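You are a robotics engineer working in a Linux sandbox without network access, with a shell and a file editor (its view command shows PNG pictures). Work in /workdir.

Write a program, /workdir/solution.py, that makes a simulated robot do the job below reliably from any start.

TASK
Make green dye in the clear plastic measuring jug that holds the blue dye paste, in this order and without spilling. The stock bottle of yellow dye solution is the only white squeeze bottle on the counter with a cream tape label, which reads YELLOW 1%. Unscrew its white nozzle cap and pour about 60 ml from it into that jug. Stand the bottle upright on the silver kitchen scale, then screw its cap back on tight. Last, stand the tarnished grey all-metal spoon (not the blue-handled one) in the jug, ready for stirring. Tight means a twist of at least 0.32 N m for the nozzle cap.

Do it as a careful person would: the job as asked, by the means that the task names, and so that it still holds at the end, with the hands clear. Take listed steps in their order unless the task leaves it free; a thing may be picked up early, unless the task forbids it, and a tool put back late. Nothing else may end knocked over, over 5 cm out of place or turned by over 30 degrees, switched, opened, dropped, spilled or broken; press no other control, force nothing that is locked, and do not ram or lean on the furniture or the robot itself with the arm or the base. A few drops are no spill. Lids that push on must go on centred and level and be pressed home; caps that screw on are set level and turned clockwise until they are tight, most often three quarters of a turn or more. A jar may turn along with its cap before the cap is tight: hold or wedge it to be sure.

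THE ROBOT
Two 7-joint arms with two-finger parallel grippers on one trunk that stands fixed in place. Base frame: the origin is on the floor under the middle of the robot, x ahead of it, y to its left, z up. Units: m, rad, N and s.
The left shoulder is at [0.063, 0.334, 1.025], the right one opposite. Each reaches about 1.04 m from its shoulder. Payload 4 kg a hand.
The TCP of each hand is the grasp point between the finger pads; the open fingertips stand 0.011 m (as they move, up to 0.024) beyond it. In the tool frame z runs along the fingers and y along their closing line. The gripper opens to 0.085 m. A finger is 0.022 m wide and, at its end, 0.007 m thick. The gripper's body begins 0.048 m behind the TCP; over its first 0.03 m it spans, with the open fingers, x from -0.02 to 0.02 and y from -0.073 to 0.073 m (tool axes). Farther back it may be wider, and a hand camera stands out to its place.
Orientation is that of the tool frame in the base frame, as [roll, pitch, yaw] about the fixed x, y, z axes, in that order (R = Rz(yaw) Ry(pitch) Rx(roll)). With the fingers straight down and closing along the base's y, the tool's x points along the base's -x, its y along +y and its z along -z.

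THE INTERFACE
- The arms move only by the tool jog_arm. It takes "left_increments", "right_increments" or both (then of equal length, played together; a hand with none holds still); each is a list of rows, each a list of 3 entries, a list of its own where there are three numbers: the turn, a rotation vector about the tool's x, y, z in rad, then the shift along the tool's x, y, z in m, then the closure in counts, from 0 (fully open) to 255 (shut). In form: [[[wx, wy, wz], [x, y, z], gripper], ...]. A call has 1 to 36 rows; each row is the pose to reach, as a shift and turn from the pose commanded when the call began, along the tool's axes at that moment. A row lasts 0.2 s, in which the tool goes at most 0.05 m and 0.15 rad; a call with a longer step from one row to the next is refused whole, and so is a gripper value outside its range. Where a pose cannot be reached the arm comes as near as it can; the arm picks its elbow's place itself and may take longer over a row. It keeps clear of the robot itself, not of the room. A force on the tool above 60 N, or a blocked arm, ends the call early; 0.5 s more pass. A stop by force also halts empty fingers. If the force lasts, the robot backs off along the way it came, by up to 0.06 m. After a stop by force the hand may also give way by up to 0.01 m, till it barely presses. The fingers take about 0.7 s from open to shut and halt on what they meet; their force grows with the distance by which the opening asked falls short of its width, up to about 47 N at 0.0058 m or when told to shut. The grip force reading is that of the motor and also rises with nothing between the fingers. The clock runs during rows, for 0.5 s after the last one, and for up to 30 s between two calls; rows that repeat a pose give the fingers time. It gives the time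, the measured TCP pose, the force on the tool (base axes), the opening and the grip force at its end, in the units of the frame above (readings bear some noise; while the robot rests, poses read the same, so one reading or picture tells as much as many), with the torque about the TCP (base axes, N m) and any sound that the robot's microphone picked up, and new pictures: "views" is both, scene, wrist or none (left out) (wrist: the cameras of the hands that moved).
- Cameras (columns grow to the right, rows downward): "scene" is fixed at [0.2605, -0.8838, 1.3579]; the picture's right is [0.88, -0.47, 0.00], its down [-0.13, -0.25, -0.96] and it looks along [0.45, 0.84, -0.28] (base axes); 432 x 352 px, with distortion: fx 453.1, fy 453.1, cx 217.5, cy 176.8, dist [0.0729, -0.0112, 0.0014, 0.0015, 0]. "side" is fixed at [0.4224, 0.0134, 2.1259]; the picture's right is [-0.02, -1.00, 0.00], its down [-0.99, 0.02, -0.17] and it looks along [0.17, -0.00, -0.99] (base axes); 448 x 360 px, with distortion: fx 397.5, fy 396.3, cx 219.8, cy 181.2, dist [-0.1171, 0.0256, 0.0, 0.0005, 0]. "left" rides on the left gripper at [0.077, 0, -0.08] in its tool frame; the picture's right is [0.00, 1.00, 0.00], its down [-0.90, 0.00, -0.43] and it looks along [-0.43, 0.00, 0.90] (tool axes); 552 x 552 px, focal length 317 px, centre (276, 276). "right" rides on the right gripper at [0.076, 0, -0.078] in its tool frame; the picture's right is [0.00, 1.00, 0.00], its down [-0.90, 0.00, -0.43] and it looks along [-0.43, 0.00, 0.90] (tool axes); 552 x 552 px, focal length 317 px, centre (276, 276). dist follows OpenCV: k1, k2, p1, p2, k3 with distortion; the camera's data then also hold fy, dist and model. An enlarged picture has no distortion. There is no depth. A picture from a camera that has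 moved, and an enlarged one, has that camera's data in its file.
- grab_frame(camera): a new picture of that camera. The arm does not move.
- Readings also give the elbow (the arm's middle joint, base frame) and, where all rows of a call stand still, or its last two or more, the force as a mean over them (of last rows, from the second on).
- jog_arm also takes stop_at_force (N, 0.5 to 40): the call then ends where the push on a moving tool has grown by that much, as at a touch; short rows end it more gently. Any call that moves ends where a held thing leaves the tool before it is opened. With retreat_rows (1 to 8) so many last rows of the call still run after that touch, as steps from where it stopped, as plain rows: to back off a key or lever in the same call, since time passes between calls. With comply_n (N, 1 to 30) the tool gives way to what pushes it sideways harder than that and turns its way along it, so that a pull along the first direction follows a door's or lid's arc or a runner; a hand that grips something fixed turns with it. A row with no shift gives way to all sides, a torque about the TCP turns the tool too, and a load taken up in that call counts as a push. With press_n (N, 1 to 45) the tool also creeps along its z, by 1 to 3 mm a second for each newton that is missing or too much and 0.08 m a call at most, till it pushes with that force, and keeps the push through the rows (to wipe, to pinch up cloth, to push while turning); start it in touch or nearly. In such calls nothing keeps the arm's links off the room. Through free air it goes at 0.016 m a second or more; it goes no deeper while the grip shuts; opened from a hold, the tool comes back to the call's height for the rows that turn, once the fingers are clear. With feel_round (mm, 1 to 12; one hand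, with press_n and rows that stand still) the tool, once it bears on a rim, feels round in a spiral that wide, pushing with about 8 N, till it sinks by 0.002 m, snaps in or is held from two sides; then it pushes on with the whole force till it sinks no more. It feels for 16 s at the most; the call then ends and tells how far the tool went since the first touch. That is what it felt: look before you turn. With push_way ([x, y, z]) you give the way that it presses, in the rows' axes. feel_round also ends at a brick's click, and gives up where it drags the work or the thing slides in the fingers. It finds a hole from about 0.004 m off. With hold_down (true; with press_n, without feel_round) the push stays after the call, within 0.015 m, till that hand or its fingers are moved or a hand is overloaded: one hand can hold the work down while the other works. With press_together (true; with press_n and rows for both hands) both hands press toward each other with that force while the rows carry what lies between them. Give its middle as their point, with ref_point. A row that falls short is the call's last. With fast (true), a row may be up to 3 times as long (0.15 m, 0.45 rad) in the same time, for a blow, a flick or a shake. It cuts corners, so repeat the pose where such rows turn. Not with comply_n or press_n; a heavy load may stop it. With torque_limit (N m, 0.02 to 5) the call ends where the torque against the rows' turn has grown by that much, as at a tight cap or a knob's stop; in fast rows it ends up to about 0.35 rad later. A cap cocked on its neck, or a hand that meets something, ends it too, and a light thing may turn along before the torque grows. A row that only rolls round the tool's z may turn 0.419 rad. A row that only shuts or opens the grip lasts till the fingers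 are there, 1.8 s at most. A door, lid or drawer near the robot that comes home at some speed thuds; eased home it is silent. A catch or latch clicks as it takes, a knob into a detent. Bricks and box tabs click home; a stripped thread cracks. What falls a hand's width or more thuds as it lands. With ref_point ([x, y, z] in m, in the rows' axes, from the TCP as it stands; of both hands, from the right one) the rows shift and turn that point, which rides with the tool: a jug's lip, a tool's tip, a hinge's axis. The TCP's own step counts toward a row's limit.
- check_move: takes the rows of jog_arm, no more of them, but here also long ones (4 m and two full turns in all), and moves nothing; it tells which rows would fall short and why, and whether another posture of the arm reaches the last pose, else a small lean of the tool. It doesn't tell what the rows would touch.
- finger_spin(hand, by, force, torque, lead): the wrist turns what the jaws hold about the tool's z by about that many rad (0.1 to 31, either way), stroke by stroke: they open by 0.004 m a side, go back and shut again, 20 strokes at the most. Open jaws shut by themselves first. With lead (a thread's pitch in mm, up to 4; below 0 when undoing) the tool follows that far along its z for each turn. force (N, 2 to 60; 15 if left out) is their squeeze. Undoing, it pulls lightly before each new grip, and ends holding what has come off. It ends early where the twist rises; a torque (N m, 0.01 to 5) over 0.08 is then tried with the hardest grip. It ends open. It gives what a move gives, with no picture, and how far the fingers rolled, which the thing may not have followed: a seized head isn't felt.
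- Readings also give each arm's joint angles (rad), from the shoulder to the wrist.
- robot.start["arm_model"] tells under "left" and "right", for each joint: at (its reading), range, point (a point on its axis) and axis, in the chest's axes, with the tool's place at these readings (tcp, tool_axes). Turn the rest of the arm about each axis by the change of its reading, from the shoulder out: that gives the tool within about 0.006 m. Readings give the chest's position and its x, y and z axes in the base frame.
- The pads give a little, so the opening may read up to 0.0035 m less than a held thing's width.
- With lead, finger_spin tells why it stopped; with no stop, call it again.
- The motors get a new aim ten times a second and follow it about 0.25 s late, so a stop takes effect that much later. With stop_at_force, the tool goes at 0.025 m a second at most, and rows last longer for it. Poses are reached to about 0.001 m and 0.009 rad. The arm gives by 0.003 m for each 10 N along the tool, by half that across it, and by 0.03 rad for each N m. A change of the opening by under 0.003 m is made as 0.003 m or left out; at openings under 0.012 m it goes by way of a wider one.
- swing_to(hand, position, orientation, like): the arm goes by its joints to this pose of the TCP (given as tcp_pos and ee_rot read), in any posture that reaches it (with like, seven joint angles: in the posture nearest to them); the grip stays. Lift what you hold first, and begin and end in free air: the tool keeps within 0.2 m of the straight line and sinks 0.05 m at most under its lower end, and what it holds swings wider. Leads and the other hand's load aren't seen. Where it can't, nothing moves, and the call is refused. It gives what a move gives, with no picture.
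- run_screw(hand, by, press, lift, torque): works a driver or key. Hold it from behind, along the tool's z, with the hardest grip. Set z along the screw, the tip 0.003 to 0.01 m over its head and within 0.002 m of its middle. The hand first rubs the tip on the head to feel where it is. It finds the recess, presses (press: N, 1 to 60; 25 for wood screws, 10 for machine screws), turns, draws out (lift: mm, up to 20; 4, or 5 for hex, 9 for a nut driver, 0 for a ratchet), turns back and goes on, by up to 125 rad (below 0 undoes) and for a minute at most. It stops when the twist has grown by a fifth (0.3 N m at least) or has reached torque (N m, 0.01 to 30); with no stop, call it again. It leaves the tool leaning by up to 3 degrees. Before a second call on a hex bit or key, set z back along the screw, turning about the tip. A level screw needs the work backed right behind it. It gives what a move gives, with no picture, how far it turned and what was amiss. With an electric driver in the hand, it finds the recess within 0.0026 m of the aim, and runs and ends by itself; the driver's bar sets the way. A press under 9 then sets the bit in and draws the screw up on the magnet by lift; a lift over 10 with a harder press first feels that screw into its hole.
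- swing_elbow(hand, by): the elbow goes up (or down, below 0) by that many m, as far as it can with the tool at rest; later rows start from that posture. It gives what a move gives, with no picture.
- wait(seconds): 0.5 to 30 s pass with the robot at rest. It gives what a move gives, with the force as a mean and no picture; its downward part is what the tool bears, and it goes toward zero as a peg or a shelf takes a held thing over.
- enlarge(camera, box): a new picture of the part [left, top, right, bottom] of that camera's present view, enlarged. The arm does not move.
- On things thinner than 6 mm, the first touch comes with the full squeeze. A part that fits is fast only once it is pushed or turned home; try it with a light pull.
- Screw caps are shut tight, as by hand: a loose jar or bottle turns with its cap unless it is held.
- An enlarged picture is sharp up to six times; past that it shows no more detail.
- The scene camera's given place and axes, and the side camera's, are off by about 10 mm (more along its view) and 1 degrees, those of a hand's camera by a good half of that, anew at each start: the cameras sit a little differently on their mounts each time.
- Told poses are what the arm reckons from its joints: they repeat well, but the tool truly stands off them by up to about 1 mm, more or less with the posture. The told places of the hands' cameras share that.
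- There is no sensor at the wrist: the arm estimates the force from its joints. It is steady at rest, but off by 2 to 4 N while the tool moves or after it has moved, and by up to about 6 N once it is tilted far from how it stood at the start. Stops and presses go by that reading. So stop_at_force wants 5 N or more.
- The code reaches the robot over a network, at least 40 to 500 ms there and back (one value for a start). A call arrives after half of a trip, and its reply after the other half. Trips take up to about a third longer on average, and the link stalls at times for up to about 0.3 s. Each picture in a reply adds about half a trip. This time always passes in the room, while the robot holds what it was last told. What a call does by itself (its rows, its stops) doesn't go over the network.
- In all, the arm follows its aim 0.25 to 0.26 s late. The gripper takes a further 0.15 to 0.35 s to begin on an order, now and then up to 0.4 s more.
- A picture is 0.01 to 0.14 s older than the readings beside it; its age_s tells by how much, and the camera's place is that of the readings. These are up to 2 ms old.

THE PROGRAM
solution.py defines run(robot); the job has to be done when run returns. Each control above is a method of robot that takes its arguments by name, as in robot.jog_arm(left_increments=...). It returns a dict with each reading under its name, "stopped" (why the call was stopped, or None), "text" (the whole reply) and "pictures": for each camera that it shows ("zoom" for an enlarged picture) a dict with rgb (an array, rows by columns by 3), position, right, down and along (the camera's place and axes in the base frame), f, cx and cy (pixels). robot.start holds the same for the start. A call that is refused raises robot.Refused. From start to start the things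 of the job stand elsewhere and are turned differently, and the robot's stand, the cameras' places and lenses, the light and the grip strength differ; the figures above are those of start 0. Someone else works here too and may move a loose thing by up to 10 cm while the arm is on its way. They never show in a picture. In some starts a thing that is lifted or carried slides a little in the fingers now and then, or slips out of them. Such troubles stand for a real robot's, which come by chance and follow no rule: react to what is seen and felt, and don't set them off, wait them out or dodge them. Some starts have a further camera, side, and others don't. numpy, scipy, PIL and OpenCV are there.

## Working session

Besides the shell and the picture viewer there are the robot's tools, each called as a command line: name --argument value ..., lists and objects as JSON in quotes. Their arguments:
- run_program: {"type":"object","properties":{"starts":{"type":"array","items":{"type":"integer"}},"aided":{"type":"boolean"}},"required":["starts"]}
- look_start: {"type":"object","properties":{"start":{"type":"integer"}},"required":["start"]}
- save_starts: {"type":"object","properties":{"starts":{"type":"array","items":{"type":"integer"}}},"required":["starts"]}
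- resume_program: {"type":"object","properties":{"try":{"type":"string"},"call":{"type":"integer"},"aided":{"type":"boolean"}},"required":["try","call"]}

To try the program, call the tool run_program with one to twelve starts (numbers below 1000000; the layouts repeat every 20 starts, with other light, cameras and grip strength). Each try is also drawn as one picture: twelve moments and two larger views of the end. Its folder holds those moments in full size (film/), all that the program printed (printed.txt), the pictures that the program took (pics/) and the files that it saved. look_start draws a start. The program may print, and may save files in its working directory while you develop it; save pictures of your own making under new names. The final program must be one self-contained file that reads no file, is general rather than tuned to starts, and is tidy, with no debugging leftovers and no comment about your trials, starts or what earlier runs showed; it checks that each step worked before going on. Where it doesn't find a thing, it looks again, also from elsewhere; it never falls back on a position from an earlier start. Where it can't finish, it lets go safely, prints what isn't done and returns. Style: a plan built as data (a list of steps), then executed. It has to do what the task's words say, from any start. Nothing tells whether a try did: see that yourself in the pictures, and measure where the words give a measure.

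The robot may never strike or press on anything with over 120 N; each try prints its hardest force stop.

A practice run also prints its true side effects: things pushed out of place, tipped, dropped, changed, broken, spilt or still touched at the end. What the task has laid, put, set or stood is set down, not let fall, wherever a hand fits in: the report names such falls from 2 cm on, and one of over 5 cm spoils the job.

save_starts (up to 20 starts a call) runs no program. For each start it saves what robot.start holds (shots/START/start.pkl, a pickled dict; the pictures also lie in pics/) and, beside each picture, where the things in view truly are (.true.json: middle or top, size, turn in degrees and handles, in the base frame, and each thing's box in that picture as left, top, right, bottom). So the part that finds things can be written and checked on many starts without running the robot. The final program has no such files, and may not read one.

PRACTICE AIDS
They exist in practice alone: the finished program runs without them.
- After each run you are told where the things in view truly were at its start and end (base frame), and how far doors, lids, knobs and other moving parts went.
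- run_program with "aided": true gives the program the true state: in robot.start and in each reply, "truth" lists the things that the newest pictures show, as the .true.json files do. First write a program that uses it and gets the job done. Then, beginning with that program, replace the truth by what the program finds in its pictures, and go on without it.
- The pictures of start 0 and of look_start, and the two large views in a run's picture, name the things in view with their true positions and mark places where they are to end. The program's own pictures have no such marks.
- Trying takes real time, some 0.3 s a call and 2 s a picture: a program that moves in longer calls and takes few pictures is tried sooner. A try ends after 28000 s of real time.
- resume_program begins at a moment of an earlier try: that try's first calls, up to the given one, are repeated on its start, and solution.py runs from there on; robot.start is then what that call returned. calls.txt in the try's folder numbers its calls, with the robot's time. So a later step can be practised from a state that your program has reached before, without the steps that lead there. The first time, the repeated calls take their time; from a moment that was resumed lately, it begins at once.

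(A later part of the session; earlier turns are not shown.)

```bash
cd /workdir; ls runs/029_start648316 runs/029_start648316/pics; cat runs/029_start648316/calls.txt | cut -c1-200; cat dev/mont.py; sed -n 336,445p dev/final.py
```

```text
runs/029_start648316:
calls.txt
film
film.png
pics
printed.txt
solution.py

runs/029_start648316/pics:
000_left.json
000_left.png
000_right.json
000_right.png
000_scene.json
000_scene.png
000_side.json
000_side.png
003_right.json
003_right.png
005_right.json
005_right.png
008_left.json
008_left.png
010_left.json
010_left.png
014_left.json
014_left.png
016_left.json
016_left.png
019_left.json
019_left.png
022_right.json
022_right.png
024_right.json
024_right.png
027_right.json
027_right.png
030_left.json
030_left.png
033_right.json
033_right.png
036_right.json
036_right.png
039_right.json
039_right.png
1 6.1 s swing_to
2 6.1 s grab_frame
3 8.8 s swing_to
4 8.8 s grab_frame
5 21.1 s swing_to
6 21.2 s grab_frame
7 26.1 s swing_to
8 26.2 s grab_frame
9 31.3 s swing_to
10 31.4 s grab_frame
11 33.6 s swing_to
12 33.7 s grab_frame
13 36.5 s swing_to
14 36.6 s grab_frame
15 48.1 s swing_to
16 48.2 s grab_frame
17 51.7 s swing_to
18 51.8 s grab_frame
19 56.6 s swing_to
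20 56.6 s grab_frame
21 69.6 s swing_to
22 69.7 s grab_frame
23 80.5 s swing_to
24 80.5 s grab_frame
25 86.2 s swing_to
26 86.2 s grab_frame
27 92.2 s swing_to
28 92.2 s grab_frame
29 94.9 s jog_arm
30 97.1 s jog_arm
31 97.8 s jog_arm
32 99.0 s jog_arm
import sys,cv2,numpy as np,glob,os
# mont.py out cols size files...
out,cols,size=sys.argv[1],int(sys.argv[2]),int(sys.argv[3]); ims=[]
for f in sys.argv[4:]:
    im=cv2.imread(f); s=size/max(im.shape[:2]); im=cv2.resize(im,None,fx=s,fy=s,interpolation=cv2.INTER_AREA if s<1 else cv2.INTER_CUBIC)
    c=np.zeros((size,size,3),np.uint8); c[:im.shape[0],:im.shape[1]]=im[:size,:size]
    p=f.split('/'); cv2.putText(c,(p[1] if len(p)>2 else '')+' '+p[-1][:-4],(3,14),0,0.45,(0,0,255),1); ims.append(c)
while len(ims)%cols: ims.append(np.zeros_like(ims[0]))
cv2.imwrite(out,np.vstack([np.hstack(ims[i:i+cols]) for i in range(0,len(ims),cols)]))
        hits, in_view = edge_hits(shot, outline, frames, blur)
        total, seen = total + hits.mean(1), seen + in_view.mean(1)
    return total / (np.maximum(seen, 0.7) + 0.1 * (len(shots) - 1))


def share(shots, outline, frame):
    """The share of the outline that lies on edges."""
    hits, in_view = np.hstack([np.array(edge_hits(shot, outline, frame[None], 1.0))[:, 0] for shot in shots])
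    return float((hits > 0.6).sum() / max(in_view.sum(), 0.7 * len(hits) / len(shots)))


def fit(shots, outline, start, spread, blur=3.0, stiffness=0.0):
    """Best frame near the start, and its share. The spread is the doubt in shift and turn along
    the start's axes; the stiffness keeps what the pictures leave open at the start."""
    random = np.random.default_rng(0)
    spread = np.array(spread, float)
    mean, root = np.zeros(6), np.eye(6)
    count = 100 * np.count_nonzero(spread)
    for width in np.round(np.r_[np.geomspace(blur, 0.8, 7), [0.8] * 5] * 2) / 2:
        tries = (mean + random.standard_normal((count, 6)) @ root.T) * (spread > 0)
        worth = support(shots, outline, start @ poses(tries * spread), width) - stiffness * (tries ** 2).sum(1)
        best = tries[np.argsort(-worth)[:count // 8]]
        root = np.linalg.cholesky((best - mean).T @ (best - mean) / len(best) * 1.3 + 1e-6 * np.eye(6))
        mean = best.mean(0)
    frame = start @ poses(mean * spread)[0]
    return frame, share(shots, outline, frame)


def around(centre, reach):
    """Corners of the part of the work area within this reach, at the centre's height."""
    corners = np.clip([np.subtract(centre, reach), np.add(centre, reach)], *WORK_AREA)
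    return np.c_[corners[:, :2], [centre[2]] * 2]


def level_grid(area, step):
    x, y = np.meshgrid(np.arange(*area[:, 0], step), np.arange(*area[:, 1], step))
    return np.dstack([x, y, np.full_like(x, area[0, 2])])


def peaks(worth, reach, count):
    top = worth >= cv2.dilate(np.float32(worth), np.ones((reach, reach)))
    return sorted(zip(*np.nonzero(top)), key=lambda cell: -worth[cell])[:count]


def round_things(shots, outline, area, count):
    """Likely places of an upright round thing, each with its share of edges."""
    grid = level_grid(area, 0.005)
    worth = np.float32([support(shots, outline, poses(np.c_[rows.reshape(-1, 3), 0 * rows.reshape(-1, 3)]), 2.5)
                        for rows in grid])
    return [fit(shots, outline, pose(grid[cell]), [0.004, 0.004, 0, 0, 0, 0], 2.5) for cell in peaks(worth, 7, count)]


def flat_things(shots, outline, area, count, step=0.002):
    """Likely poses of a flat thing, from the pictures laid onto its plane."""
    (points,), (ways,) = outline(None)
    grid = level_grid(area + [[-0.13, -0.13, points[:, 2].mean()], [0.13, 0.13, 0]], step)
    views = [shot.colours(grid) for shot in shots]
    field = sum(edge_field(view[..., :3], cv2.erode(np.floor(view[..., 3] + 0.01), np.ones((5, 5)))) for view in views)
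    field = cv2.GaussianBlur(field[..., :2] / np.maximum(field[..., 2:], 1), (0, 0), 1.2)
    half = int(np.linalg.norm(points, axis=1).max() / step) + 2
    yaws, worth = np.radians(np.arange(0, 360, 4)), []
    for yaw in yaws:
        columns, rows = np.rint(points @ turn(UP * yaw).T / step).astype(int).T[:2] + half
        angle = 2 * (np.arctan2(ways[:, 1], ways[:, 0]) + yaw)
        kernel = np.zeros((2, 2 * half + 1, 2 * half + 1), np.float32)
        kernel[:, rows, columns] = -np.cos(angle), -np.sin(angle)
        worth.append(sum(cv2.filter2D(field[..., k], -1, kernel[k], borderType=cv2.BORDER_CONSTANT) for k in (0, 1)))
    best = yaws[np.argmax(worth, axis=0)]
    starts = [pose([*grid[cell][:2], COUNTER], turn(UP * best[cell])) for cell in peaks(np.max(worth, 0), 9, count)]
    return [fit(shots, outline, start, [0.003, 0.003, 0, 0, 0, 0.04], 2.0) for start in starts]


# ---------------------------------------------------------------- telling things apart

def blueness(shots, points):
    """How much bluer than red and green these points look at their bluest, as a log ratio."""
    best = -1.0
    for shot in shots:
        seen = shot.colours(points)
        seen = seen[seen[:, 3] > 0.99]
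        if len(seen) > len(points) / 2:
            best = max(best, float(np.median(np.log((seen[:, 2] + 8) / (seen[:, :2].mean(1) + 8)))))
    return best


def label_width(shots, bottle):
    """The widest arc of cream tape, in degrees, that any picture shows on this bottle."""
    widest = 0
    for shot in shots:
        angles = bearing(shot.pose[:3, 3] - bottle[:3, 3]) + np.radians(np.arange(-70, 71, 5))
        ring = bottle[:3, 3] + 0.0245 * np.c_[np.cos(angles), np.sin(angles), 0 * angles]
        yellow, clear = [], True
        for low, high in ((0.030, 0.052), (LABEL_SPAN[0] + 0.003, LABEL_SPAN[1] - 0.003), (0.100, 0.122)):
            seen = shot.colours(ring + np.linspace(low, high, 9)[:, None, None] * UP)
            yellow.append(np.median(np.log((seen[..., :2].mean(-1) + 8) / (seen[..., 2] + 8)), axis=0))
            clear &= seen[..., 3].min(0) > 0.99
        widest = max(widest, 5 * int((clear & (yellow[1] - np.maximum(yellow[0], yellow[2]) > 0.1)).sum()))
    return widest


def is_stock_bottle(shots, frame):
    return label_width(shots, frame) >= 15


def is_paste_jug(shots, frame):
    """Its bottom is far darker than the counter around it."""
    ring = np.array([heading(angle) for angle in np.arange(24) * math.pi / 12])
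    for shot in shots:
        inside, outside = (shot.colours(frame[:3, 3] + radius * ring + 0.004 * UP) for radius in (0.022, 0.075))
        if inside[:, 3].min() > 0.99 and np.median(inside[:, 1]) < 0.7 * np.percentile(outside[:, 1], 75):
```

View /workdir/runs/029_start648316/film.png

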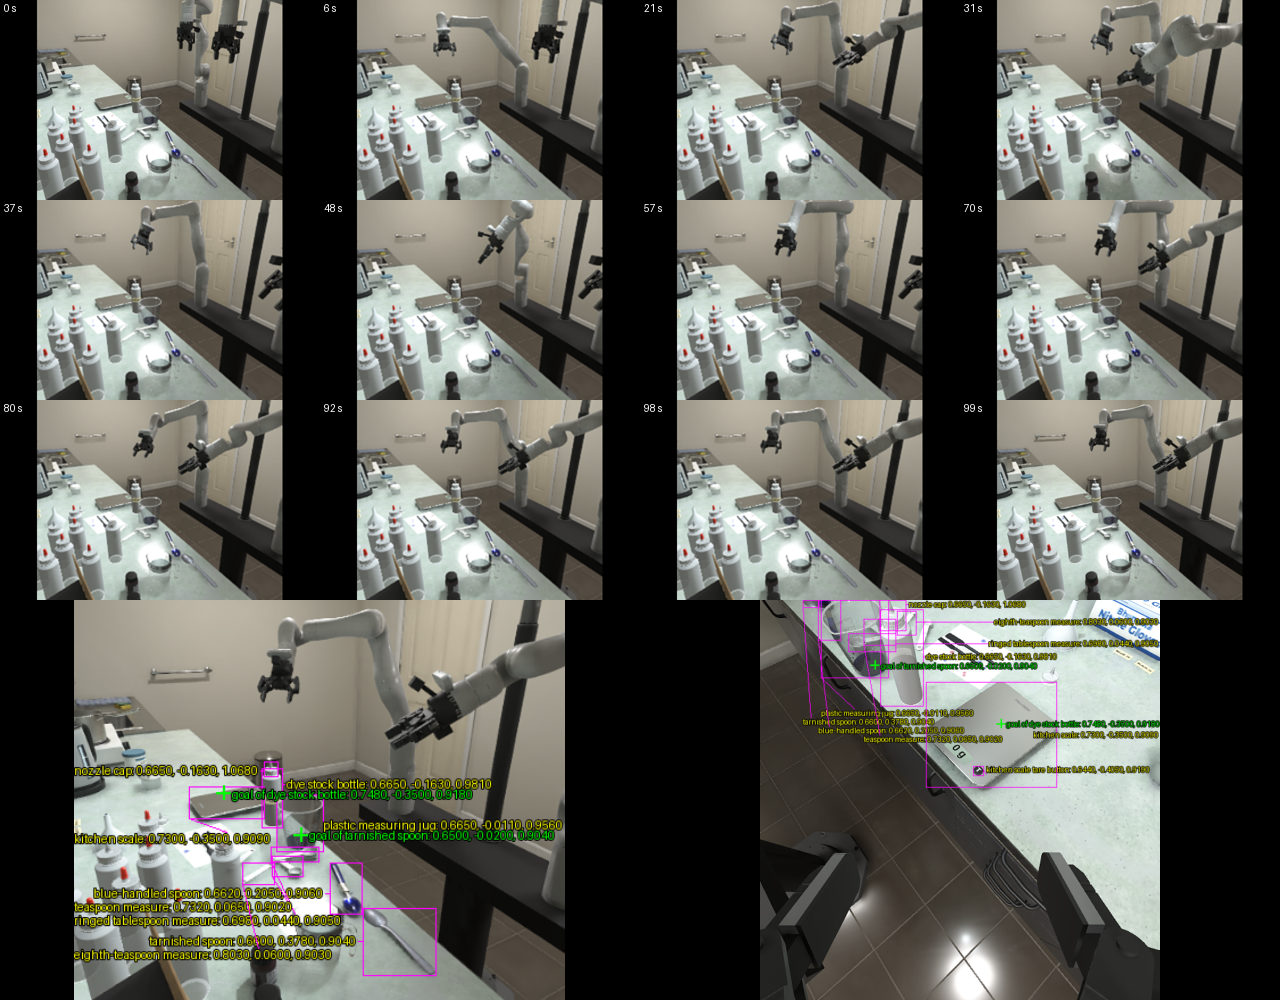

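```bash
cd /workdir; python dev/mont.py /tmp/m.png 4 400 $(ls runs/029_start648316/pics/0*_{left,right}.png | grep -v 000_ | sort); cat dev/surv.py; cat runs/029_start648316/pics/003_right.json
```

```text
import sys; sys.path.insert(0,'/workdir/dev')
from kin import *
d=math.radians
def view(target,az,dip,dist,roll=0):
    az,dip=d(az),d(dip)
    ray=aim(az,dip)[:,2]; cam=np.array(target)-dist*ray
    Rc=aim(az,dip,d(roll))           # frame whose z is the ray
    R=Rc@rv([0,d(12),0])             # tool z lies 12 deg above the ray
    return pose(cam-R@np.array([0.077,0,-0.08]),R)
A=(0.68,-0.22,0.93); B=(0.62,0.38,0.90); C=(0.68,-0.08,0.93)
VIEWS={'left':[(C,-15,45,0.48,0),(C,-35,72,0.38,0),(C,-85,50,0.45,0),(C,-55,52,0.45,45),(B,-25,68,0.40,0),(B,30,68,0.40,0)],
       'right':[(A,0,45,0.48,0),(A,-35,65,0.40,0),(A,25,75,0.38,0),(A,72,52,0.43,0),(A,40,52,0.45,-45)]}
if __name__=='__main__':
    np.set_printoptions(precision=3,suppress=True,linewidth=170)
    st=pickle.load(open('/workdir/shots/0/start.pkl','rb'))
    for h in VIEWS:
        K=Chain(st,h); print(K.lo,K.hi)
        for v in VIEWS[h]:
            T=view(*v); q,e=K.ik(T,[0,0.2,0,1.6,0,0.9,0]); X,P,_=K.fk(q)
            print(h,v[1:],T[:3,3],T[:3,2],q,round(e,4),'elbow',P[3],'wrist',P[5])
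{"position": [0.5989, -0.4724, 1.2786], "right": [0.9521, -0.3059, -0.0015], "down": [-0.2769, -0.8596, -0.4294], "along": [0.1302, 0.4093, -0.9032], "f": 317.1, "cx": 276.0, "cy": 276.0, "age_s": 0.034}
```

View /tmp/m.png

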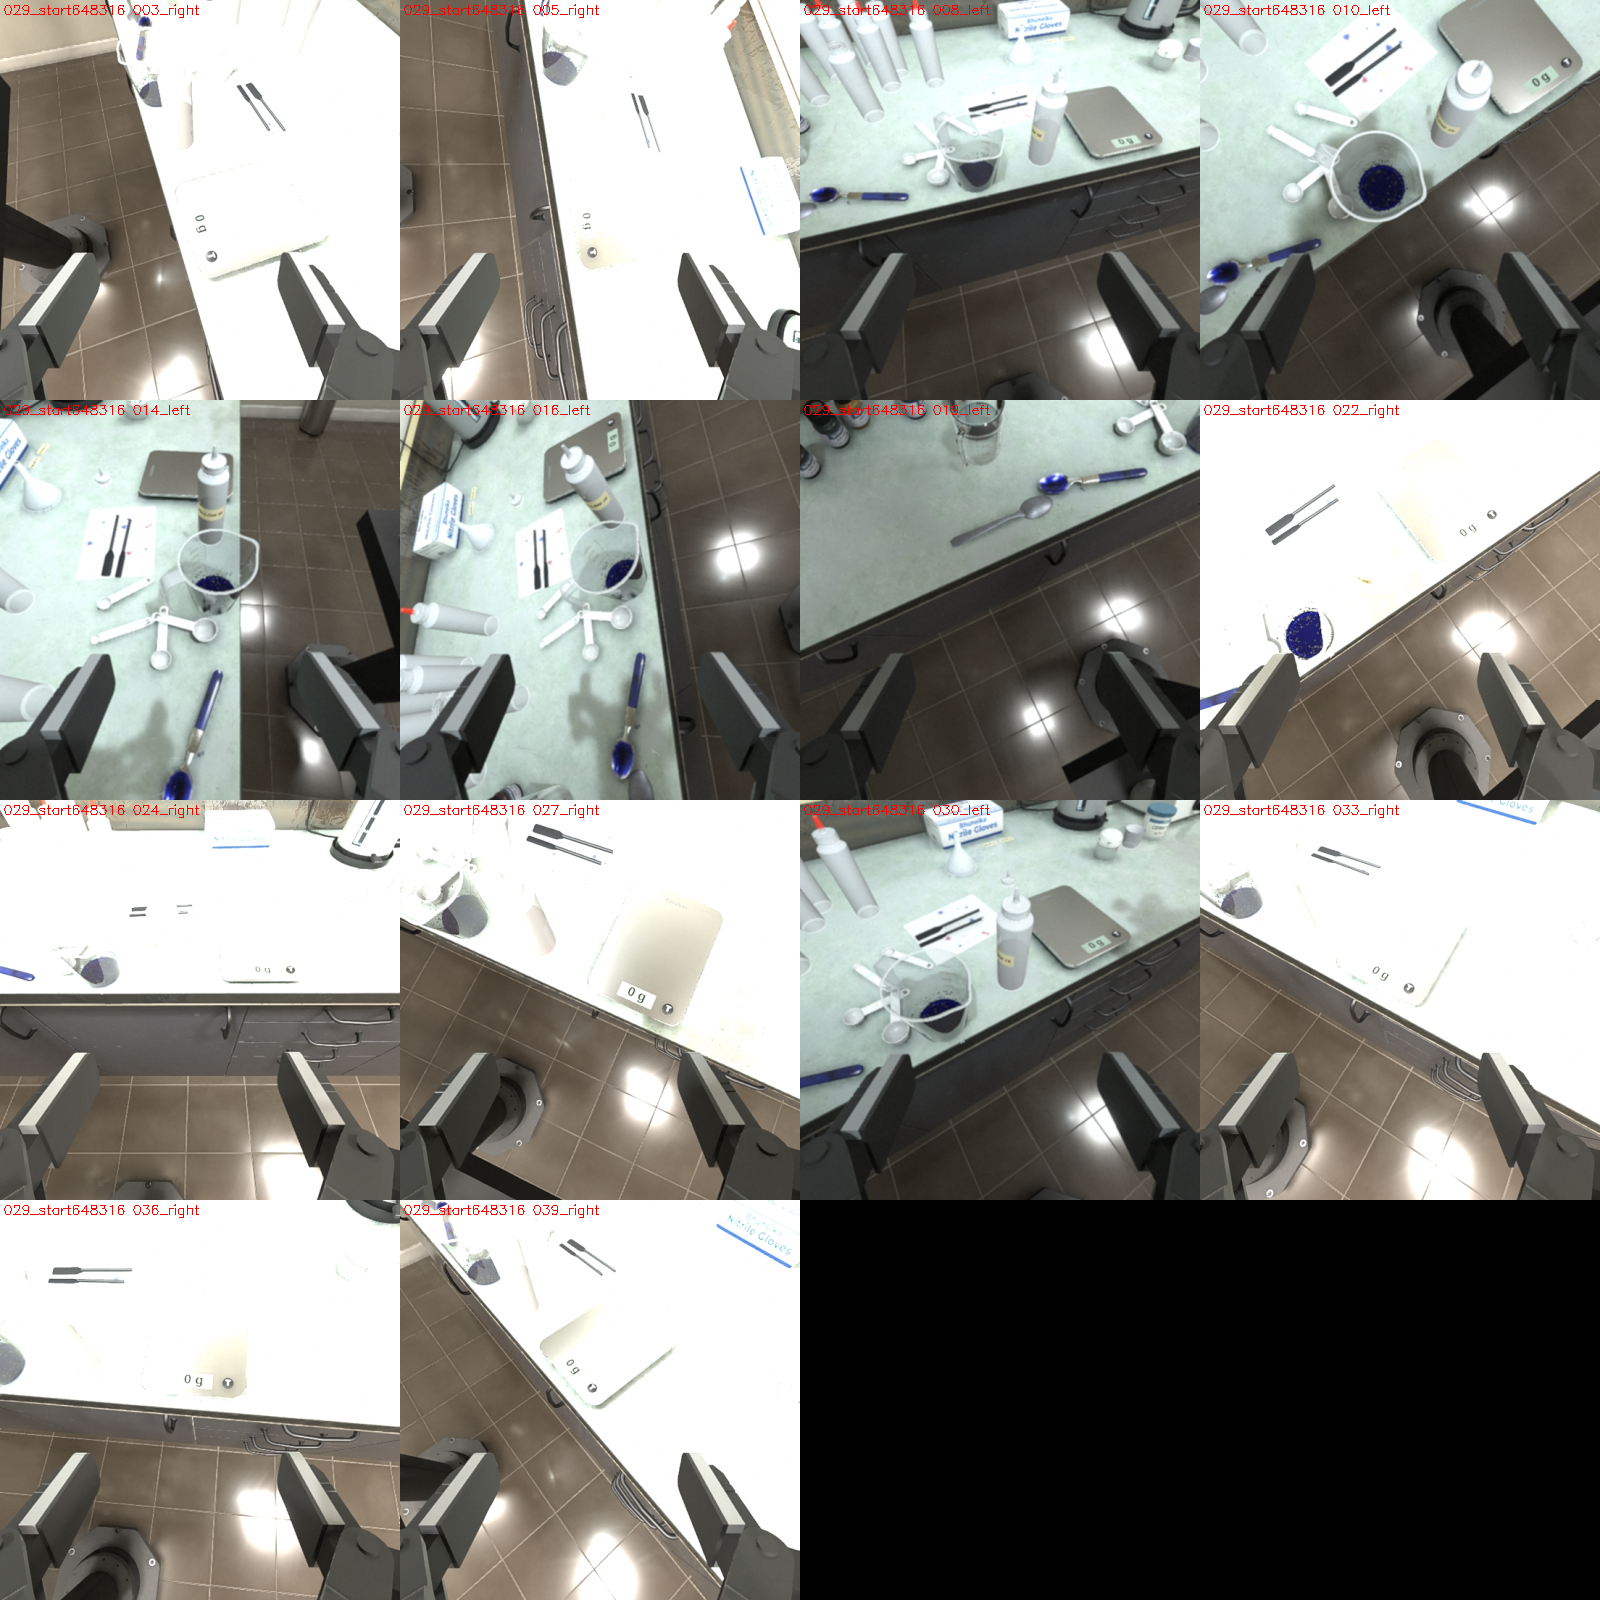

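```bash
cd /workdir; python - <<'E'
import glob,cv2,numpy as np,os,re
rows=[]
for d in sorted(glob.glob('runs/0*_start*')):
    fs=sorted(glob.glob(d+'/pics/0[0-2]*_*.png'))
    out=[]
    for h in ('left','right'):
        f0=[f for f in fs if f.endswith('000_%s.png'%h)]
        f1=[f for f in fs if f.endswith('_%s.png'%h) and '000_' not in f][:4]
        if len(f1)<4 or not f0: break
        im0=cv2.imread(f0[0]); sat=[(cv2.imread(f).min(2)>248)[:330].mean() for f in f1]
        p=[np.percentile(cv2.imread(f)[:330].mean(2),80) for f in f1]
        out.append((im0.mean(),np.median(im0),np.mean(sat),np.mean(p)))
    if len(out)==2: rows.append((d,out))
seen=set()
for d,o in rows:
    s=d.split('start')[1]
    if s in seen: continue
    seen.add(s)
    print(d[5:],' | '.join('%5.0f %4.0f sat %.2f p80 %3.0f'%x for x in o))
E
```

```text
012_start0    90   56 sat 0.04 p80 215 |    85   53 sat 0.01 p80 215
013_start19    80   47 sat 0.00 p80 193 |    98   63 sat 0.09 p80 237
013_start2    95   60 sat 0.05 p80 221 |    74   47 sat 0.02 p80 217
013_start4    74   41 sat 0.03 p80 218 |    92   60 sat 0.00 p80 196
013_start7    64   37 sat 0.00 p80 188 |    73   43 sat 0.00 p80 183
015_start1    79   45 sat 0.00 p80 182 |    79   47 sat 0.00 p80 187
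015_start3    70   39 sat 0.00 p80 185 |    79   46 sat 0.00 p80 183
016_start10    85   53 sat 0.02 p80 211 |    85   58 sat 0.04 p80 222
016_start11    73   43 sat 0.00 p80 179 |    83   48 sat 0.00 p80 171
016_start5    97   62 sat 0.07 p80 229 |    85   53 sat 0.02 p80 218
016_start6    78   43 sat 0.01 p80 198 |    84   48 sat 0.04 p80 211
016_start8    83   52 sat 0.01 p80 213 |    85   52 sat 0.04 p80 228
016_start9    79   46 sat 0.00 p80 176 |    75   46 sat 0.00 p80 179
017_start12    66   39 sat 0.00 p80 136 |    88   51 sat 0.00 p80 171
017_start13    68   38 sat 0.00 p80 162 |    81   46 sat 0.00 p80 176
017_start14    85   48 sat 0.00 p80 173 |    89   50 sat 0.02 p80 192
017_start15    96   57 sat 0.12 p80 244 |    84   53 sat 0.05 p80 226
017_start16   104   65 sat 0.05 p80 218 |    92   59 sat 0.03 p80 216
017_start17    89   52 sat 0.03 p80 212 |    86   57 sat 0.00 p80 210
017_start18    69   37 sat 0.00 p80 170 |    59   32 sat 0.00 p80 166
017_start20    85   51 sat 0.00 p80 195 |    70   40 sat 0.02 p80 204
017_start21    72   44 sat 0.00 p80 192 |    94   54 sat 0.10 p80 236
017_start22    81   49 sat 0.01 p80 203 |    79   44 sat 0.00 p80 194
018_start23    63   34 sat 0.00 p80 160 |    65   38 sat 0.00 p80 168
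018_start24    78   43 sat 0.01 p80 175 |    68   40 sat 0.00 p80 168
018_start25    86   56 sat 0.03 p80 219 |    94   58 sat 0.04 p80 226
018_start26    56   31 sat 0.00 p80 170 |    61   34 sat 0.00 p80 171
018_start27    68   39 sat 0.00 p80 184 |    67   38 sat 0.00 p80 185
018_start28   104   67 sat 0.18 p80 244 |    84   53 sat 0.03 p80 220
018_start29    67   40 sat 0.07 p80 228 |    76   43 sat 0.05 p80 214
018_start30    92   56 sat 0.09 p80 231 |    81   47 sat 0.03 p80 214
018_start31    76   45 sat 0.01 p80 177 |    73   42 sat 0.00 p80 168
018_start32   108   67 sat 0.24 p80 250 |   101   66 sat 0.08 p80 237
020_start33    79   46 sat 0.01 p80 197 |    66   39 sat 0.00 p80 181
020_start34    80   46 sat 0.00 p80 172 |    65   38 sat 0.00 p80 177
020_start35    80   47 sat 0.01 p80 201 |    95   62 sat 0.05 p80 215
020_start36    86   57 sat 0.04 p80 221 |    88   52 sat 0.04 p80 220
020_start37    55   31 sat 0.00 p80 168 |    64   37 sat 0.00 p80 154
020_start38    57   31 sat 0.00 p80 159 |    59   35 sat 0.00 p80 187
020_start39   105   68 sat 0.17 p80 250 |    80   51 sat 0.00 p80 203
020_start40    85   50 sat 0.02 p80 219 |    96   57 sat 0.12 p80 240
021_start101    66   37 sat 0.00 p80 168 |    64   38 sat 0.00 p80 176
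021_start1011    65   40 sat 0.06 p80 213 |    67   39 sat 0.00 p80 179
021_start1112    82   46 sat 0.02 p80 196 |    80   48 sat 0.00 p80 181
021_start1219    80   49 sat 0.02 p80 201 |    83   56 sat 0.05 p80 223
021_start202    85   53 sat 0.02 p80 207 |    90   57 sat 0.01 p80 203
021_start303    96   55 sat 0.00 p80 198 |   105   70 sat 0.01 p80 192
021_start404    92   54 sat 0.01 p80 208 |    78   46 sat 0.00 p80 193
021_start506    57   34 sat 0.00 p80 180 |    80   46 sat 0.02 p80 197
021_start607    72   40 sat 0.00 p80 176 |    72   40 sat 0.00 p80 158
021_start708    74   44 sat 0.00 p80 182 |    81   48 sat 0.01 p80 201
021_start809    87   53 sat 0.02 p80 205 |    79   48 sat 0.00 p80 186
021_start910    89   56 sat 0.05 p80 210 |    84   55 sat 0.00 p80 195
022_start41    78   51 sat 0.00 p80 208 |    85   53 sat 0.00 p80 208
022_start42    83   50 sat 0.05 p80 218 |    77   47 sat 0.00 p80 198
022_start43    70   38 sat 0.00 p80 158 |    77   44 sat 0.01 p80 187
022_start44    79   44 sat 0.00 p80 187 |    72   41 sat 0.00 p80 186
022_start46    78   45 sat 0.01 p80 192 |    76   42 sat 0.00 p80 160
022_start47    78   45 sat 0.03 p80 202 |    74   42 sat 0.02 p80 195
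022_start50    94   60 sat 0.03 p80 232 |    93   56 sat 0.04 p80 241
022_start51    69   40 sat 0.01 p80 192 |    61   35 sat 0.00 p80 166
022_start52    69   40 sat 0.04 p80 205 |    81   47 sat 0.00 p80 181
022_start53    74   41 sat 0.01 p80 196 |    80   45 sat 0.01 p80 196
022_start56   106   70 sat 0.34 p80 255 |    93   60 sat 0.01 p80 208
022_start59    87   58 sat 0.06 p80 233 |    96   59 sat 0.07 p80 228
023_start45    78   47 sat 0.02 p80 206 |    92   56 sat 0.06 p80 229
023_start48    82   50 sat 0.02 p80 188 |    95   60 sat 0.05 p80 226
023_start49    85   49 sat 0.00 p80 189 |    90   53 sat 0.04 p80 213
023_start54    92   58 sat 0.01 p80 209 |    70   47 sat 0.00 p80 202
023_start55    85   51 sat 0.01 p80 192 |    75   43 sat 0.00 p80 185
023_start57    96   59 sat 0.07 p80 227 |    82   52 sat 0.00 p80 197
023_start58    85   50 sat 0.01 p80 215 |    99   67 sat 0.13 p80 240
023_start60    86   50 sat 0.03 p80 211 |    85   56 sat 0.01 p80 208
024_start1300    80   51 sat 0.00 p80 202 |    84   51 sat 0.03 p80 212
024_start1405    85   54 sat 0.04 p80 221 |    83   48 sat 0.02 p80 218
024_start1513    85   49 sat 0.00 p80 195 |    70   45 sat 0.03 p80 212
024_start1614    84   48 sat 0.02 p80 196 |    83   49 sat 0.00 p80 182
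024_start1715    67   36 sat 0.00 p80 172 |    67   39 sat 0.00 p80 187
024_start1816    47   26 sat 0.00 p80 147 |    85   48 sat 0.06 p80 223
024_start1917    63   35 sat 0.00 p80 162 |    53   29 sat 0.00 p80 154
024_start2018    78   48 sat 0.02 p80 195 |    67   39 sat 0.00 p80 175
024_start2119    93   56 sat 0.01 p80 210 |    81   51 sat 0.00 p80 210
024_start2202    92   60 sat 0.03 p80 222 |    86   51 sat 0.01 p80 213
024_start2307    76   44 sat 0.00 p80 180 |    68   40 sat 0.01 p80 187
024_start2410    82   54 sat 0.05 p80 215 |    76   48 sat 0.00 p80 197
027_start270853    69   40 sat 0.00 p80 185 |    81   46 sat 0.02 p80 197
027_start378951    81   47 sat 0.00 p80 181 |    87   52 sat 0.05 p80 209
027_start558792    84   49 sat 0.03 p80 224 |    89   61 sat 0.05 p80 222
027_start656159    79   51 sat 0.00 p80 209 |   100   64 sat 0.09 p80 240
027_start686704    78   45 sat 0.00 p80 173 |    78   44 sat 0.01 p80 180
027_start726985    77   45 sat 0.05 p80 223 |    80   48 sat 0.09 p80 238
027_start778846    61   35 sat 0.00 p80 174 |    66   41 sat 0.00 p80 182
027_start780820    71   47 sat 0.00 p80 199 |    89   54 sat 0.02 p80 210
027_start836821    77   48 sat 0.02 p80 210 |    69   42 sat 0.03 p80 206
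027_start885388    78   48 sat 0.05 p80 218 |    93   58 sat 0.04 p80 223
027_start970127    74   43 sat 0.02 p80 197 |    79   44 sat 0.00 p80 180
027_start991230    87   53 sat 0.02 p80 222 |   100   62 sat 0.04 p80 215
029_start188041    71   42 sat 0.01 p80 194 |    70   40 sat 0.00 p80 187
029_start211503    71   40 sat 0.00 p80 156 |    66   36 sat 0.00 p80 158
029_start213673    83   47 sat 0.02 p80 210 |    84   49 sat 0.02 p80 204
029_start273369    96   61 sat 0.04 p80 227 |    98   66 sat 0.04 p80 224
029_start336752    86   51 sat 0.05 p80 215 |    80   46 sat 0.02 p80 203
029_start587318    59   33 sat 0.00 p80 156 |    65   37 sat 0.00 p80 167
029_start648316    94   59 sat 0.07 p80 236 |   131   99 sat 0.64 p80 255
029_start755204    81   45 sat 0.00 p80 179 |    84   47 sat 0.01 p80 192
029_start822846    59   34 sat 0.00 p80 162 |    71   40 sat 0.00 p80 167
029_start876155    92   55 sat 0.13 p80 242 |    93   61 sat 0.01 p80 203
029_start973347    81   46 sat 0.00 p80 170 |    76   44 sat 0.00 p80 166
```

save_starts --starts '[700000,700001,700002,700003,700004,700005,700006,700007,700008,700009,700010,700011,700012,700013,700014,700015,700016,700017,700018,700019]'

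```text
shots/700000: start.pkl, pics/000_scene.true.json, pics/000_right.true.json, pics/000_left.true.json, pics/000_side.true.json
shots/700001: start.pkl, pics/000_scene.true.json, pics/000_right.true.json, pics/000_left.true.json, pics/000_side.true.json
shots/700002: start.pkl, pics/000_scene.true.json, pics/000_right.true.json, pics/000_left.true.json, pics/000_side.true.json
shots/700003: start.pkl, pics/000_scene.true.json, pics/000_right.true.json, pics/000_left.true.json, pics/000_side.true.json
shots/700004: start.pkl, pics/000_scene.true.json, pics/000_right.true.json, pics/000_left.true.json, pics/000_side.true.json
shots/700005: start.pkl, pics/000_scene.true.json, pics/000_right.true.json, pics/000_left.true.json, pics/000_side.true.json
shots/700006: start.pkl, pics/000_scene.true.json, pics/000_right.true.json, pics/000_left.true.json, pics/000_side.true.json
shots/700007: start.pkl, pics/000_scene.true.json, pics/000_right.true.json, pics/000_left.true.json, pics/000_side.true.json
shots/700008: start.pkl, pics/000_scene.true.json, pics/000_right.true.json, pics/000_left.true.json, pics/000_side.true.json
shots/700009: start.pkl, pics/000_scene.true.json, pics/000_right.true.json, pics/000_left.true.json, pics/000_side.true.json
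shots/700010: start.pkl, pics/000_scene.true.json, pics/000_right.true.json, pics/000_left.true.json, pics/000_side.true.json
shots/700011: start.pkl, pics/000_scene.true.json, pics/000_right.true.json, pics/000_left.true.json, pics/000_side.true.json
shots/700012: start.pkl, pics/000_scene.true.json, pics/000_right.true.json, pics/000_left.true.json, pics/000_side.true.json
shots/700013: start.pkl, pics/000_scene.true.json, pics/000_right.true.json, pics/000_left.true.json, pics/000_side.true.json
shots/700014: start.pkl, pics/000_scene.true.json, pics/000_right.true.json, pics/000_left.true.json, pics/000_side.true.json
shots/700015: start.pkl, pics/000_scene.true.json, pics/000_right.true.json, pics/000_left.true.json, pics/000_side.true.json
shots/700016: start.pkl, pics/000_scene.true.json, pics/000_right.true.json, pics/000_left.true.json, pics/000_side.true.json
shots/700017: start.pkl, pics/000_scene.true.json, pics/000_right.true.json, pics/000_left.true.json, pics/000_side.true.json
shots/700018: start.pkl, pics/000_scene.true.json, pics/000_right.true.json, pics/000_left.true.json, pics/000_side.true.json
shots/700019: start.pkl, pics/000_scene.true.json, pics/000_right.true.json, pics/000_left.true.json, pics/000_side.true.json
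```

```bash
cd /workdir; ls shots | wc -l; cat runs/029_start{558792,213673,876155}/calls.txt | wc -l; cat dev/solution_dev.py | head -70; cat dev/lg.py
```

```text
41
544
import sys; sys.path.insert(0,'/workdir/dev')
import wrap
def run(robot): wrap.run(robot,quiet=True)
import pickle,sys,numpy as np,cv2,glob
np.set_printoptions(precision=4,suppress=True,linewidth=190)
def load(tag):
    d=f'/workdir/runs/{tag}/log.pkl'
    return pickle.load(open(d,'rb'))
def pic(p):
    q=dict(p); q['rgb']=cv2.imdecode(p['png'],1); return q
def truth(r,name):
    for t in r.get('truth') or []:
        if name in t.get('name',''): return t

def shots_of(tag, sol):
    """all shots by call number, calibrated mounts; cached"""
    import os
    D=load(tag); L=D['log']; cache=f'/tmp/mounts_{tag}.pkl'
    grabs=[(i+1,k['camera'],pic(r['pictures'][k['camera']])) for i,(n,k,r) in enumerate(L) if n=='grab_frame']
    if os.path.exists(cache): mounts=pickle.load(open(cache,'rb'))
    else:
        n=int([l for l in D['lines'] if 'views' in l][0].split()[2])
        mounts,_=sol.calibrate([sol.Shot(p,h,np.eye(4)) for c,h,p in grabs[:n]]); pickle.dump(mounts,open(cache,'wb'))
    return L,mounts,{c:(h,p) for c,h,p in grabs}
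def tool(L,call,hand,sol):
    for n,k,r in L[:call][::-1]:
        if f'{hand}_tcp_pos' in r: return sol.pose(r[f'{hand}_tcp_pos'],sol.Rotation.from_euler('xyz',r[f'{hand}_ee_rot']).as_matrix())
def overlay(shot,items,box=None,zoom=3,gain=None):
    box=box or (0,0,552,552)
    im=shot.rgb[box[1]:box[3],box[0]:box[2],::-1]
    if gain: im=(im-gain[0])*255/(gain[1]-gain[0])
    im=cv2.resize(np.uint8(np.clip(im,0,255)),None,fx=zoom,fy=zoom,interpolation=cv2.INTER_CUBIC)
    for (outline,frame),col in zip(items,[(0,0,255),(0,200,0),(255,0,0)]):
        eye=(np.linalg.inv(frame)@shot.pose)[None,:3,3]
        P,_=outline(np.float32(eye)); uv=shot.project(P[0]@frame[:3,:3].T+frame[:3,3])
        for u in (uv-box[:2]+0.5)*zoom-0.5: cv2.circle(im,(int(round(u[0]*4)),int(round(u[1]*4))),6,col,-1,cv2.LINE_AA,2)
    return im

def run_pics(tag):
    """pictures of a run without a log"""
    import json,os
    out=[]
    for f in sorted(glob.glob(f'/workdir/runs/{tag}/pics/*.json')):
        if os.path.basename(f).startswith('000'): continue
        d=json.load(open(f)); d['rgb']=cv2.imread(f[:-5]+'.png')[...,::-1]; out.append((os.path.basename(f)[:-5],d))
    return out
```

save_starts --starts '[700020,700021,700022,700023,700024,700025,700026,700027,700028,700029,700030,700031,700032,700033,700034,700035,700036,700037,700038,700039]'

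```text
shots/700020: start.pkl, pics/000_scene.true.json, pics/000_right.true.json, pics/000_left.true.json, pics/000_side.true.json
shots/700021: start.pkl, pics/000_scene.true.json, pics/000_right.true.json, pics/000_left.true.json, pics/000_side.true.json
shots/700022: start.pkl, pics/000_scene.true.json, pics/000_right.true.json, pics/000_left.true.json, pics/000_side.true.json
shots/700023: start.pkl, pics/000_scene.true.json, pics/000_right.true.json, pics/000_left.true.json, pics/000_side.true.json
shots/700024: start.pkl, pics/000_scene.true.json, pics/000_right.true.json, pics/000_left.true.json, pics/000_side.true.json
shots/700025: start.pkl, pics/000_scene.true.json, pics/000_right.true.json, pics/000_left.true.json, pics/000_side.true.json
shots/700026: start.pkl, pics/000_scene.true.json, pics/000_right.true.json, pics/000_left.true.json, pics/000_side.true.json
shots/700027: start.pkl, pics/000_scene.true.json, pics/000_right.true.json, pics/000_left.true.json, pics/000_side.true.json
shots/700028: start.pkl, pics/000_scene.true.json, pics/000_right.true.json, pics/000_left.true.json, pics/000_side.true.json
shots/700029: start.pkl, pics/000_scene.true.json, pics/000_right.true.json, pics/000_left.true.json, pics/000_side.true.json
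shots/700030: start.pkl, pics/000_scene.true.json, pics/000_right.true.json, pics/000_left.true.json, pics/000_side.true.json
shots/700031: start.pkl, pics/000_scene.true.json, pics/000_right.true.json, pics/000_left.true.json, pics/000_side.true.json
shots/700032: start.pkl, pics/000_scene.true.json, pics/000_right.true.json, pics/000_left.true.json, pics/000_side.true.json
shots/700033: start.pkl, pics/000_scene.true.json, pics/000_right.true.json, pics/000_left.true.json, pics/000_side.true.json
shots/700034: start.pkl, pics/000_scene.true.json, pics/000_right.true.json, pics/000_left.true.json, pics/000_side.true.json
shots/700035: start.pkl, pics/000_scene.true.json, pics/000_right.true.json, pics/000_left.true.json, pics/000_side.true.json
shots/700036: start.pkl, pics/000_scene.true.json, pics/000_right.true.json, pics/000_left.true.json, pics/000_side.true.json
shots/700037: start.pkl, pics/000_scene.true.json, pics/000_right.true.json, pics/000_left.true.json, pics/000_side.true.json
shots/700038: start.pkl, pics/000_scene.true.json, pics/000_right.true.json, pics/000_left.true.json, pics/000_side.true.json
shots/700039: start.pkl, pics/000_scene.true.json, pics/000_right.true.json, pics/000_left.true.json, pics/000_side.true.json
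```

save_starts --starts '[700040,700041,700042,700043,700044,700045,700046,700047,700048,700049,700050,700051,700052,700053,700054,700055,700056,700057,700058,700059]'

```text
shots/700040: start.pkl, pics/000_scene.true.json, pics/000_right.true.json, pics/000_left.true.json, pics/000_side.true.json
shots/700041: start.pkl, pics/000_scene.true.json, pics/000_right.true.json, pics/000_left.true.json, pics/000_side.true.json
shots/700042: start.pkl, pics/000_scene.true.json, pics/000_right.true.json, pics/000_left.true.json, pics/000_side.true.json
shots/700043: start.pkl, pics/000_scene.true.json, pics/000_right.true.json, pics/000_left.true.json, pics/000_side.true.json
shots/700044: start.pkl, pics/000_scene.true.json, pics/000_right.true.json, pics/000_left.true.json, pics/000_side.true.json
shots/700045: start.pkl, pics/000_scene.true.json, pics/000_right.true.json, pics/000_left.true.json, pics/000_side.true.json
shots/700046: start.pkl, pics/000_scene.true.json, pics/000_right.true.json, pics/000_left.true.json, pics/000_side.true.json
shots/700047: start.pkl, pics/000_scene.true.json, pics/000_right.true.json, pics/000_left.true.json, pics/000_side.true.json
shots/700048: start.pkl, pics/000_scene.true.json, pics/000_right.true.json, pics/000_left.true.json, pics/000_side.true.json
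shots/700049: start.pkl, pics/000_scene.true.json, pics/000_right.true.json, pics/000_left.true.json, pics/000_side.true.json
shots/700050: start.pkl, pics/000_scene.true.json, pics/000_right.true.json, pics/000_left.true.json, pics/000_side.true.json
shots/700051: start.pkl, pics/000_scene.true.json, pics/000_right.true.json, pics/000_left.true.json, pics/000_side.true.json
shots/700052: start.pkl, pics/000_scene.true.json, pics/000_right.true.json, pics/000_left.true.json, pics/000_side.true.json
shots/700053: start.pkl, pics/000_scene.true.json, pics/000_right.true.json, pics/000_left.true.json, pics/000_side.true.json
shots/700054: start.pkl, pics/000_scene.true.json, pics/000_right.true.json, pics/000_left.true.json, pics/000_side.true.json
shots/700055: start.pkl, pics/000_scene.true.json, pics/000_right.true.json, pics/000_left.true.json, pics/000_side.true.json
shots/700056: start.pkl, pics/000_scene.true.json, pics/000_right.true.json, pics/000_left.true.json, pics/000_side.true.json
shots/700057: start.pkl, pics/000_scene.true.json, pics/000_right.true.json, pics/000_left.true.json, pics/000_side.true.json
shots/700058: start.pkl, pics/000_scene.true.json, pics/000_right.true.json, pics/000_left.true.json, pics/000_side.true.json
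shots/700059: start.pkl, pics/000_scene.true.json, pics/000_right.true.json, pics/000_left.true.json, pics/000_side.true.json
```

save_starts --starts '[700060,700061,700062,700063,700064,700065,700066,700067,700068,700069,700070,700071,700072,700073,700074,700075,700076,700077,700078,700079]'

```text
shots/700060: start.pkl, pics/000_scene.true.json, pics/000_right.true.json, pics/000_left.true.json, pics/000_side.true.json
shots/700061: start.pkl, pics/000_scene.true.json, pics/000_right.true.json, pics/000_left.true.json, pics/000_side.true.json
shots/700062: start.pkl, pics/000_scene.true.json, pics/000_right.true.json, pics/000_left.true.json, pics/000_side.true.json
shots/700063: start.pkl, pics/000_scene.true.json, pics/000_right.true.json, pics/000_left.true.json, pics/000_side.true.json
shots/700064: start.pkl, pics/000_scene.true.json, pics/000_right.true.json, pics/000_left.true.json, pics/000_side.true.json
shots/700065: start.pkl, pics/000_scene.true.json, pics/000_right.true.json, pics/000_left.true.json, pics/000_side.true.json
shots/700066: start.pkl, pics/000_scene.true.json, pics/000_right.true.json, pics/000_left.true.json, pics/000_side.true.json
shots/700067: start.pkl, pics/000_scene.true.json, pics/000_right.true.json, pics/000_left.true.json, pics/000_side.true.json
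shots/700068: start.pkl, pics/000_scene.true.json, pics/000_right.true.json, pics/000_left.true.json, pics/000_side.true.json
shots/700069: start.pkl, pics/000_scene.true.json, pics/000_right.true.json, pics/000_left.true.json, pics/000_side.true.json
shots/700070: start.pkl, pics/000_scene.true.json, pics/000_right.true.json, pics/000_left.true.json, pics/000_side.true.json
shots/700071: start.pkl, pics/000_scene.true.json, pics/000_right.true.json, pics/000_left.true.json, pics/000_side.true.json
shots/700072: start.pkl, pics/000_scene.true.json, pics/000_right.true.json, pics/000_left.true.json, pics/000_side.true.json
shots/700073: start.pkl, pics/000_scene.true.json, pics/000_right.true.json, pics/000_left.true.json, pics/000_side.true.json
shots/700074: start.pkl, pics/000_scene.true.json, pics/000_right.true.json, pics/000_left.true.json, pics/000_side.true.json
shots/700075: start.pkl, pics/000_scene.true.json, pics/000_right.true.json, pics/000_left.true.json, pics/000_side.true.json
shots/700076: start.pkl, pics/000_scene.true.json, pics/000_right.true.json, pics/000_left.true.json, pics/000_side.true.json
shots/700077: start.pkl, pics/000_scene.true.json, pics/000_right.true.json, pics/000_left.true.json, pics/000_side.true.json
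shots/700078: start.pkl, pics/000_scene.true.json, pics/000_right.true.json, pics/000_left.true.json, pics/000_side.true.json
shots/700079: start.pkl, pics/000_scene.true.json, pics/000_right.true.json, pics/000_left.true.json, pics/000_side.true.json
```

save_starts --starts '[700080,700081,700082,700083,700084,700085,700086,700087,700088,700089,700090,700091,700092,700093,700094,700095,700096,700097,700098,700099]'

```text
shots/700080: start.pkl, pics/000_scene.true.json, pics/000_right.true.json, pics/000_left.true.json, pics/000_side.true.json
shots/700081: start.pkl, pics/000_scene.true.json, pics/000_right.true.json, pics/000_left.true.json, pics/000_side.true.json
shots/700082: start.pkl, pics/000_scene.true.json, pics/000_right.true.json, pics/000_left.true.json, pics/000_side.true.json
shots/700083: start.pkl, pics/000_scene.true.json, pics/000_right.true.json, pics/000_left.true.json, pics/000_side.true.json
shots/700084: start.pkl, pics/000_scene.true.json, pics/000_right.true.json, pics/000_left.true.json, pics/000_side.true.json
shots/700085: start.pkl, pics/000_scene.true.json, pics/000_right.true.json, pics/000_left.true.json, pics/000_side.true.json
shots/700086: start.pkl, pics/000_scene.true.json, pics/000_right.true.json, pics/000_left.true.json, pics/000_side.true.json
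shots/700087: start.pkl, pics/000_scene.true.json, pics/000_right.true.json, pics/000_left.true.json, pics/000_side.true.json
shots/700088: start.pkl, pics/000_scene.true.json, pics/000_right.true.json, pics/000_left.true.json, pics/000_side.true.json
shots/700089: start.pkl, pics/000_scene.true.json, pics/000_right.true.json, pics/000_left.true.json, pics/000_side.true.json
shots/700090: start.pkl, pics/000_scene.true.json, pics/000_right.true.json, pics/000_left.true.json, pics/000_side.true.json
shots/700091: start.pkl, pics/000_scene.true.json, pics/000_right.true.json, pics/000_left.true.json, pics/000_side.true.json
shots/700092: start.pkl, pics/000_scene.true.json, pics/000_right.true.json, pics/000_left.true.json, pics/000_side.true.json
shots/700093: start.pkl, pics/000_scene.true.json, pics/000_right.true.json, pics/000_left.true.json, pics/000_side.true.json
shots/700094: start.pkl, pics/000_scene.true.json, pics/000_right.true.json, pics/000_left.true.json, pics/000_side.true.json
shots/700095: start.pkl, pics/000_scene.true.json, pics/000_right.true.json, pics/000_left.true.json, pics/000_side.true.json
shots/700096: start.pkl, pics/000_scene.true.json, pics/000_right.true.json, pics/000_left.true.json, pics/000_side.true.json
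shots/700097: start.pkl, pics/000_scene.true.json, pics/000_right.true.json, pics/000_left.true.json, pics/000_side.true.json
shots/700098: start.pkl, pics/000_scene.true.json, pics/000_right.true.json, pics/000_left.true.json, pics/000_side.true.json
shots/700099: start.pkl, pics/000_scene.true.json, pics/000_right.true.json, pics/000_left.true.json, pics/000_side.true.json
```

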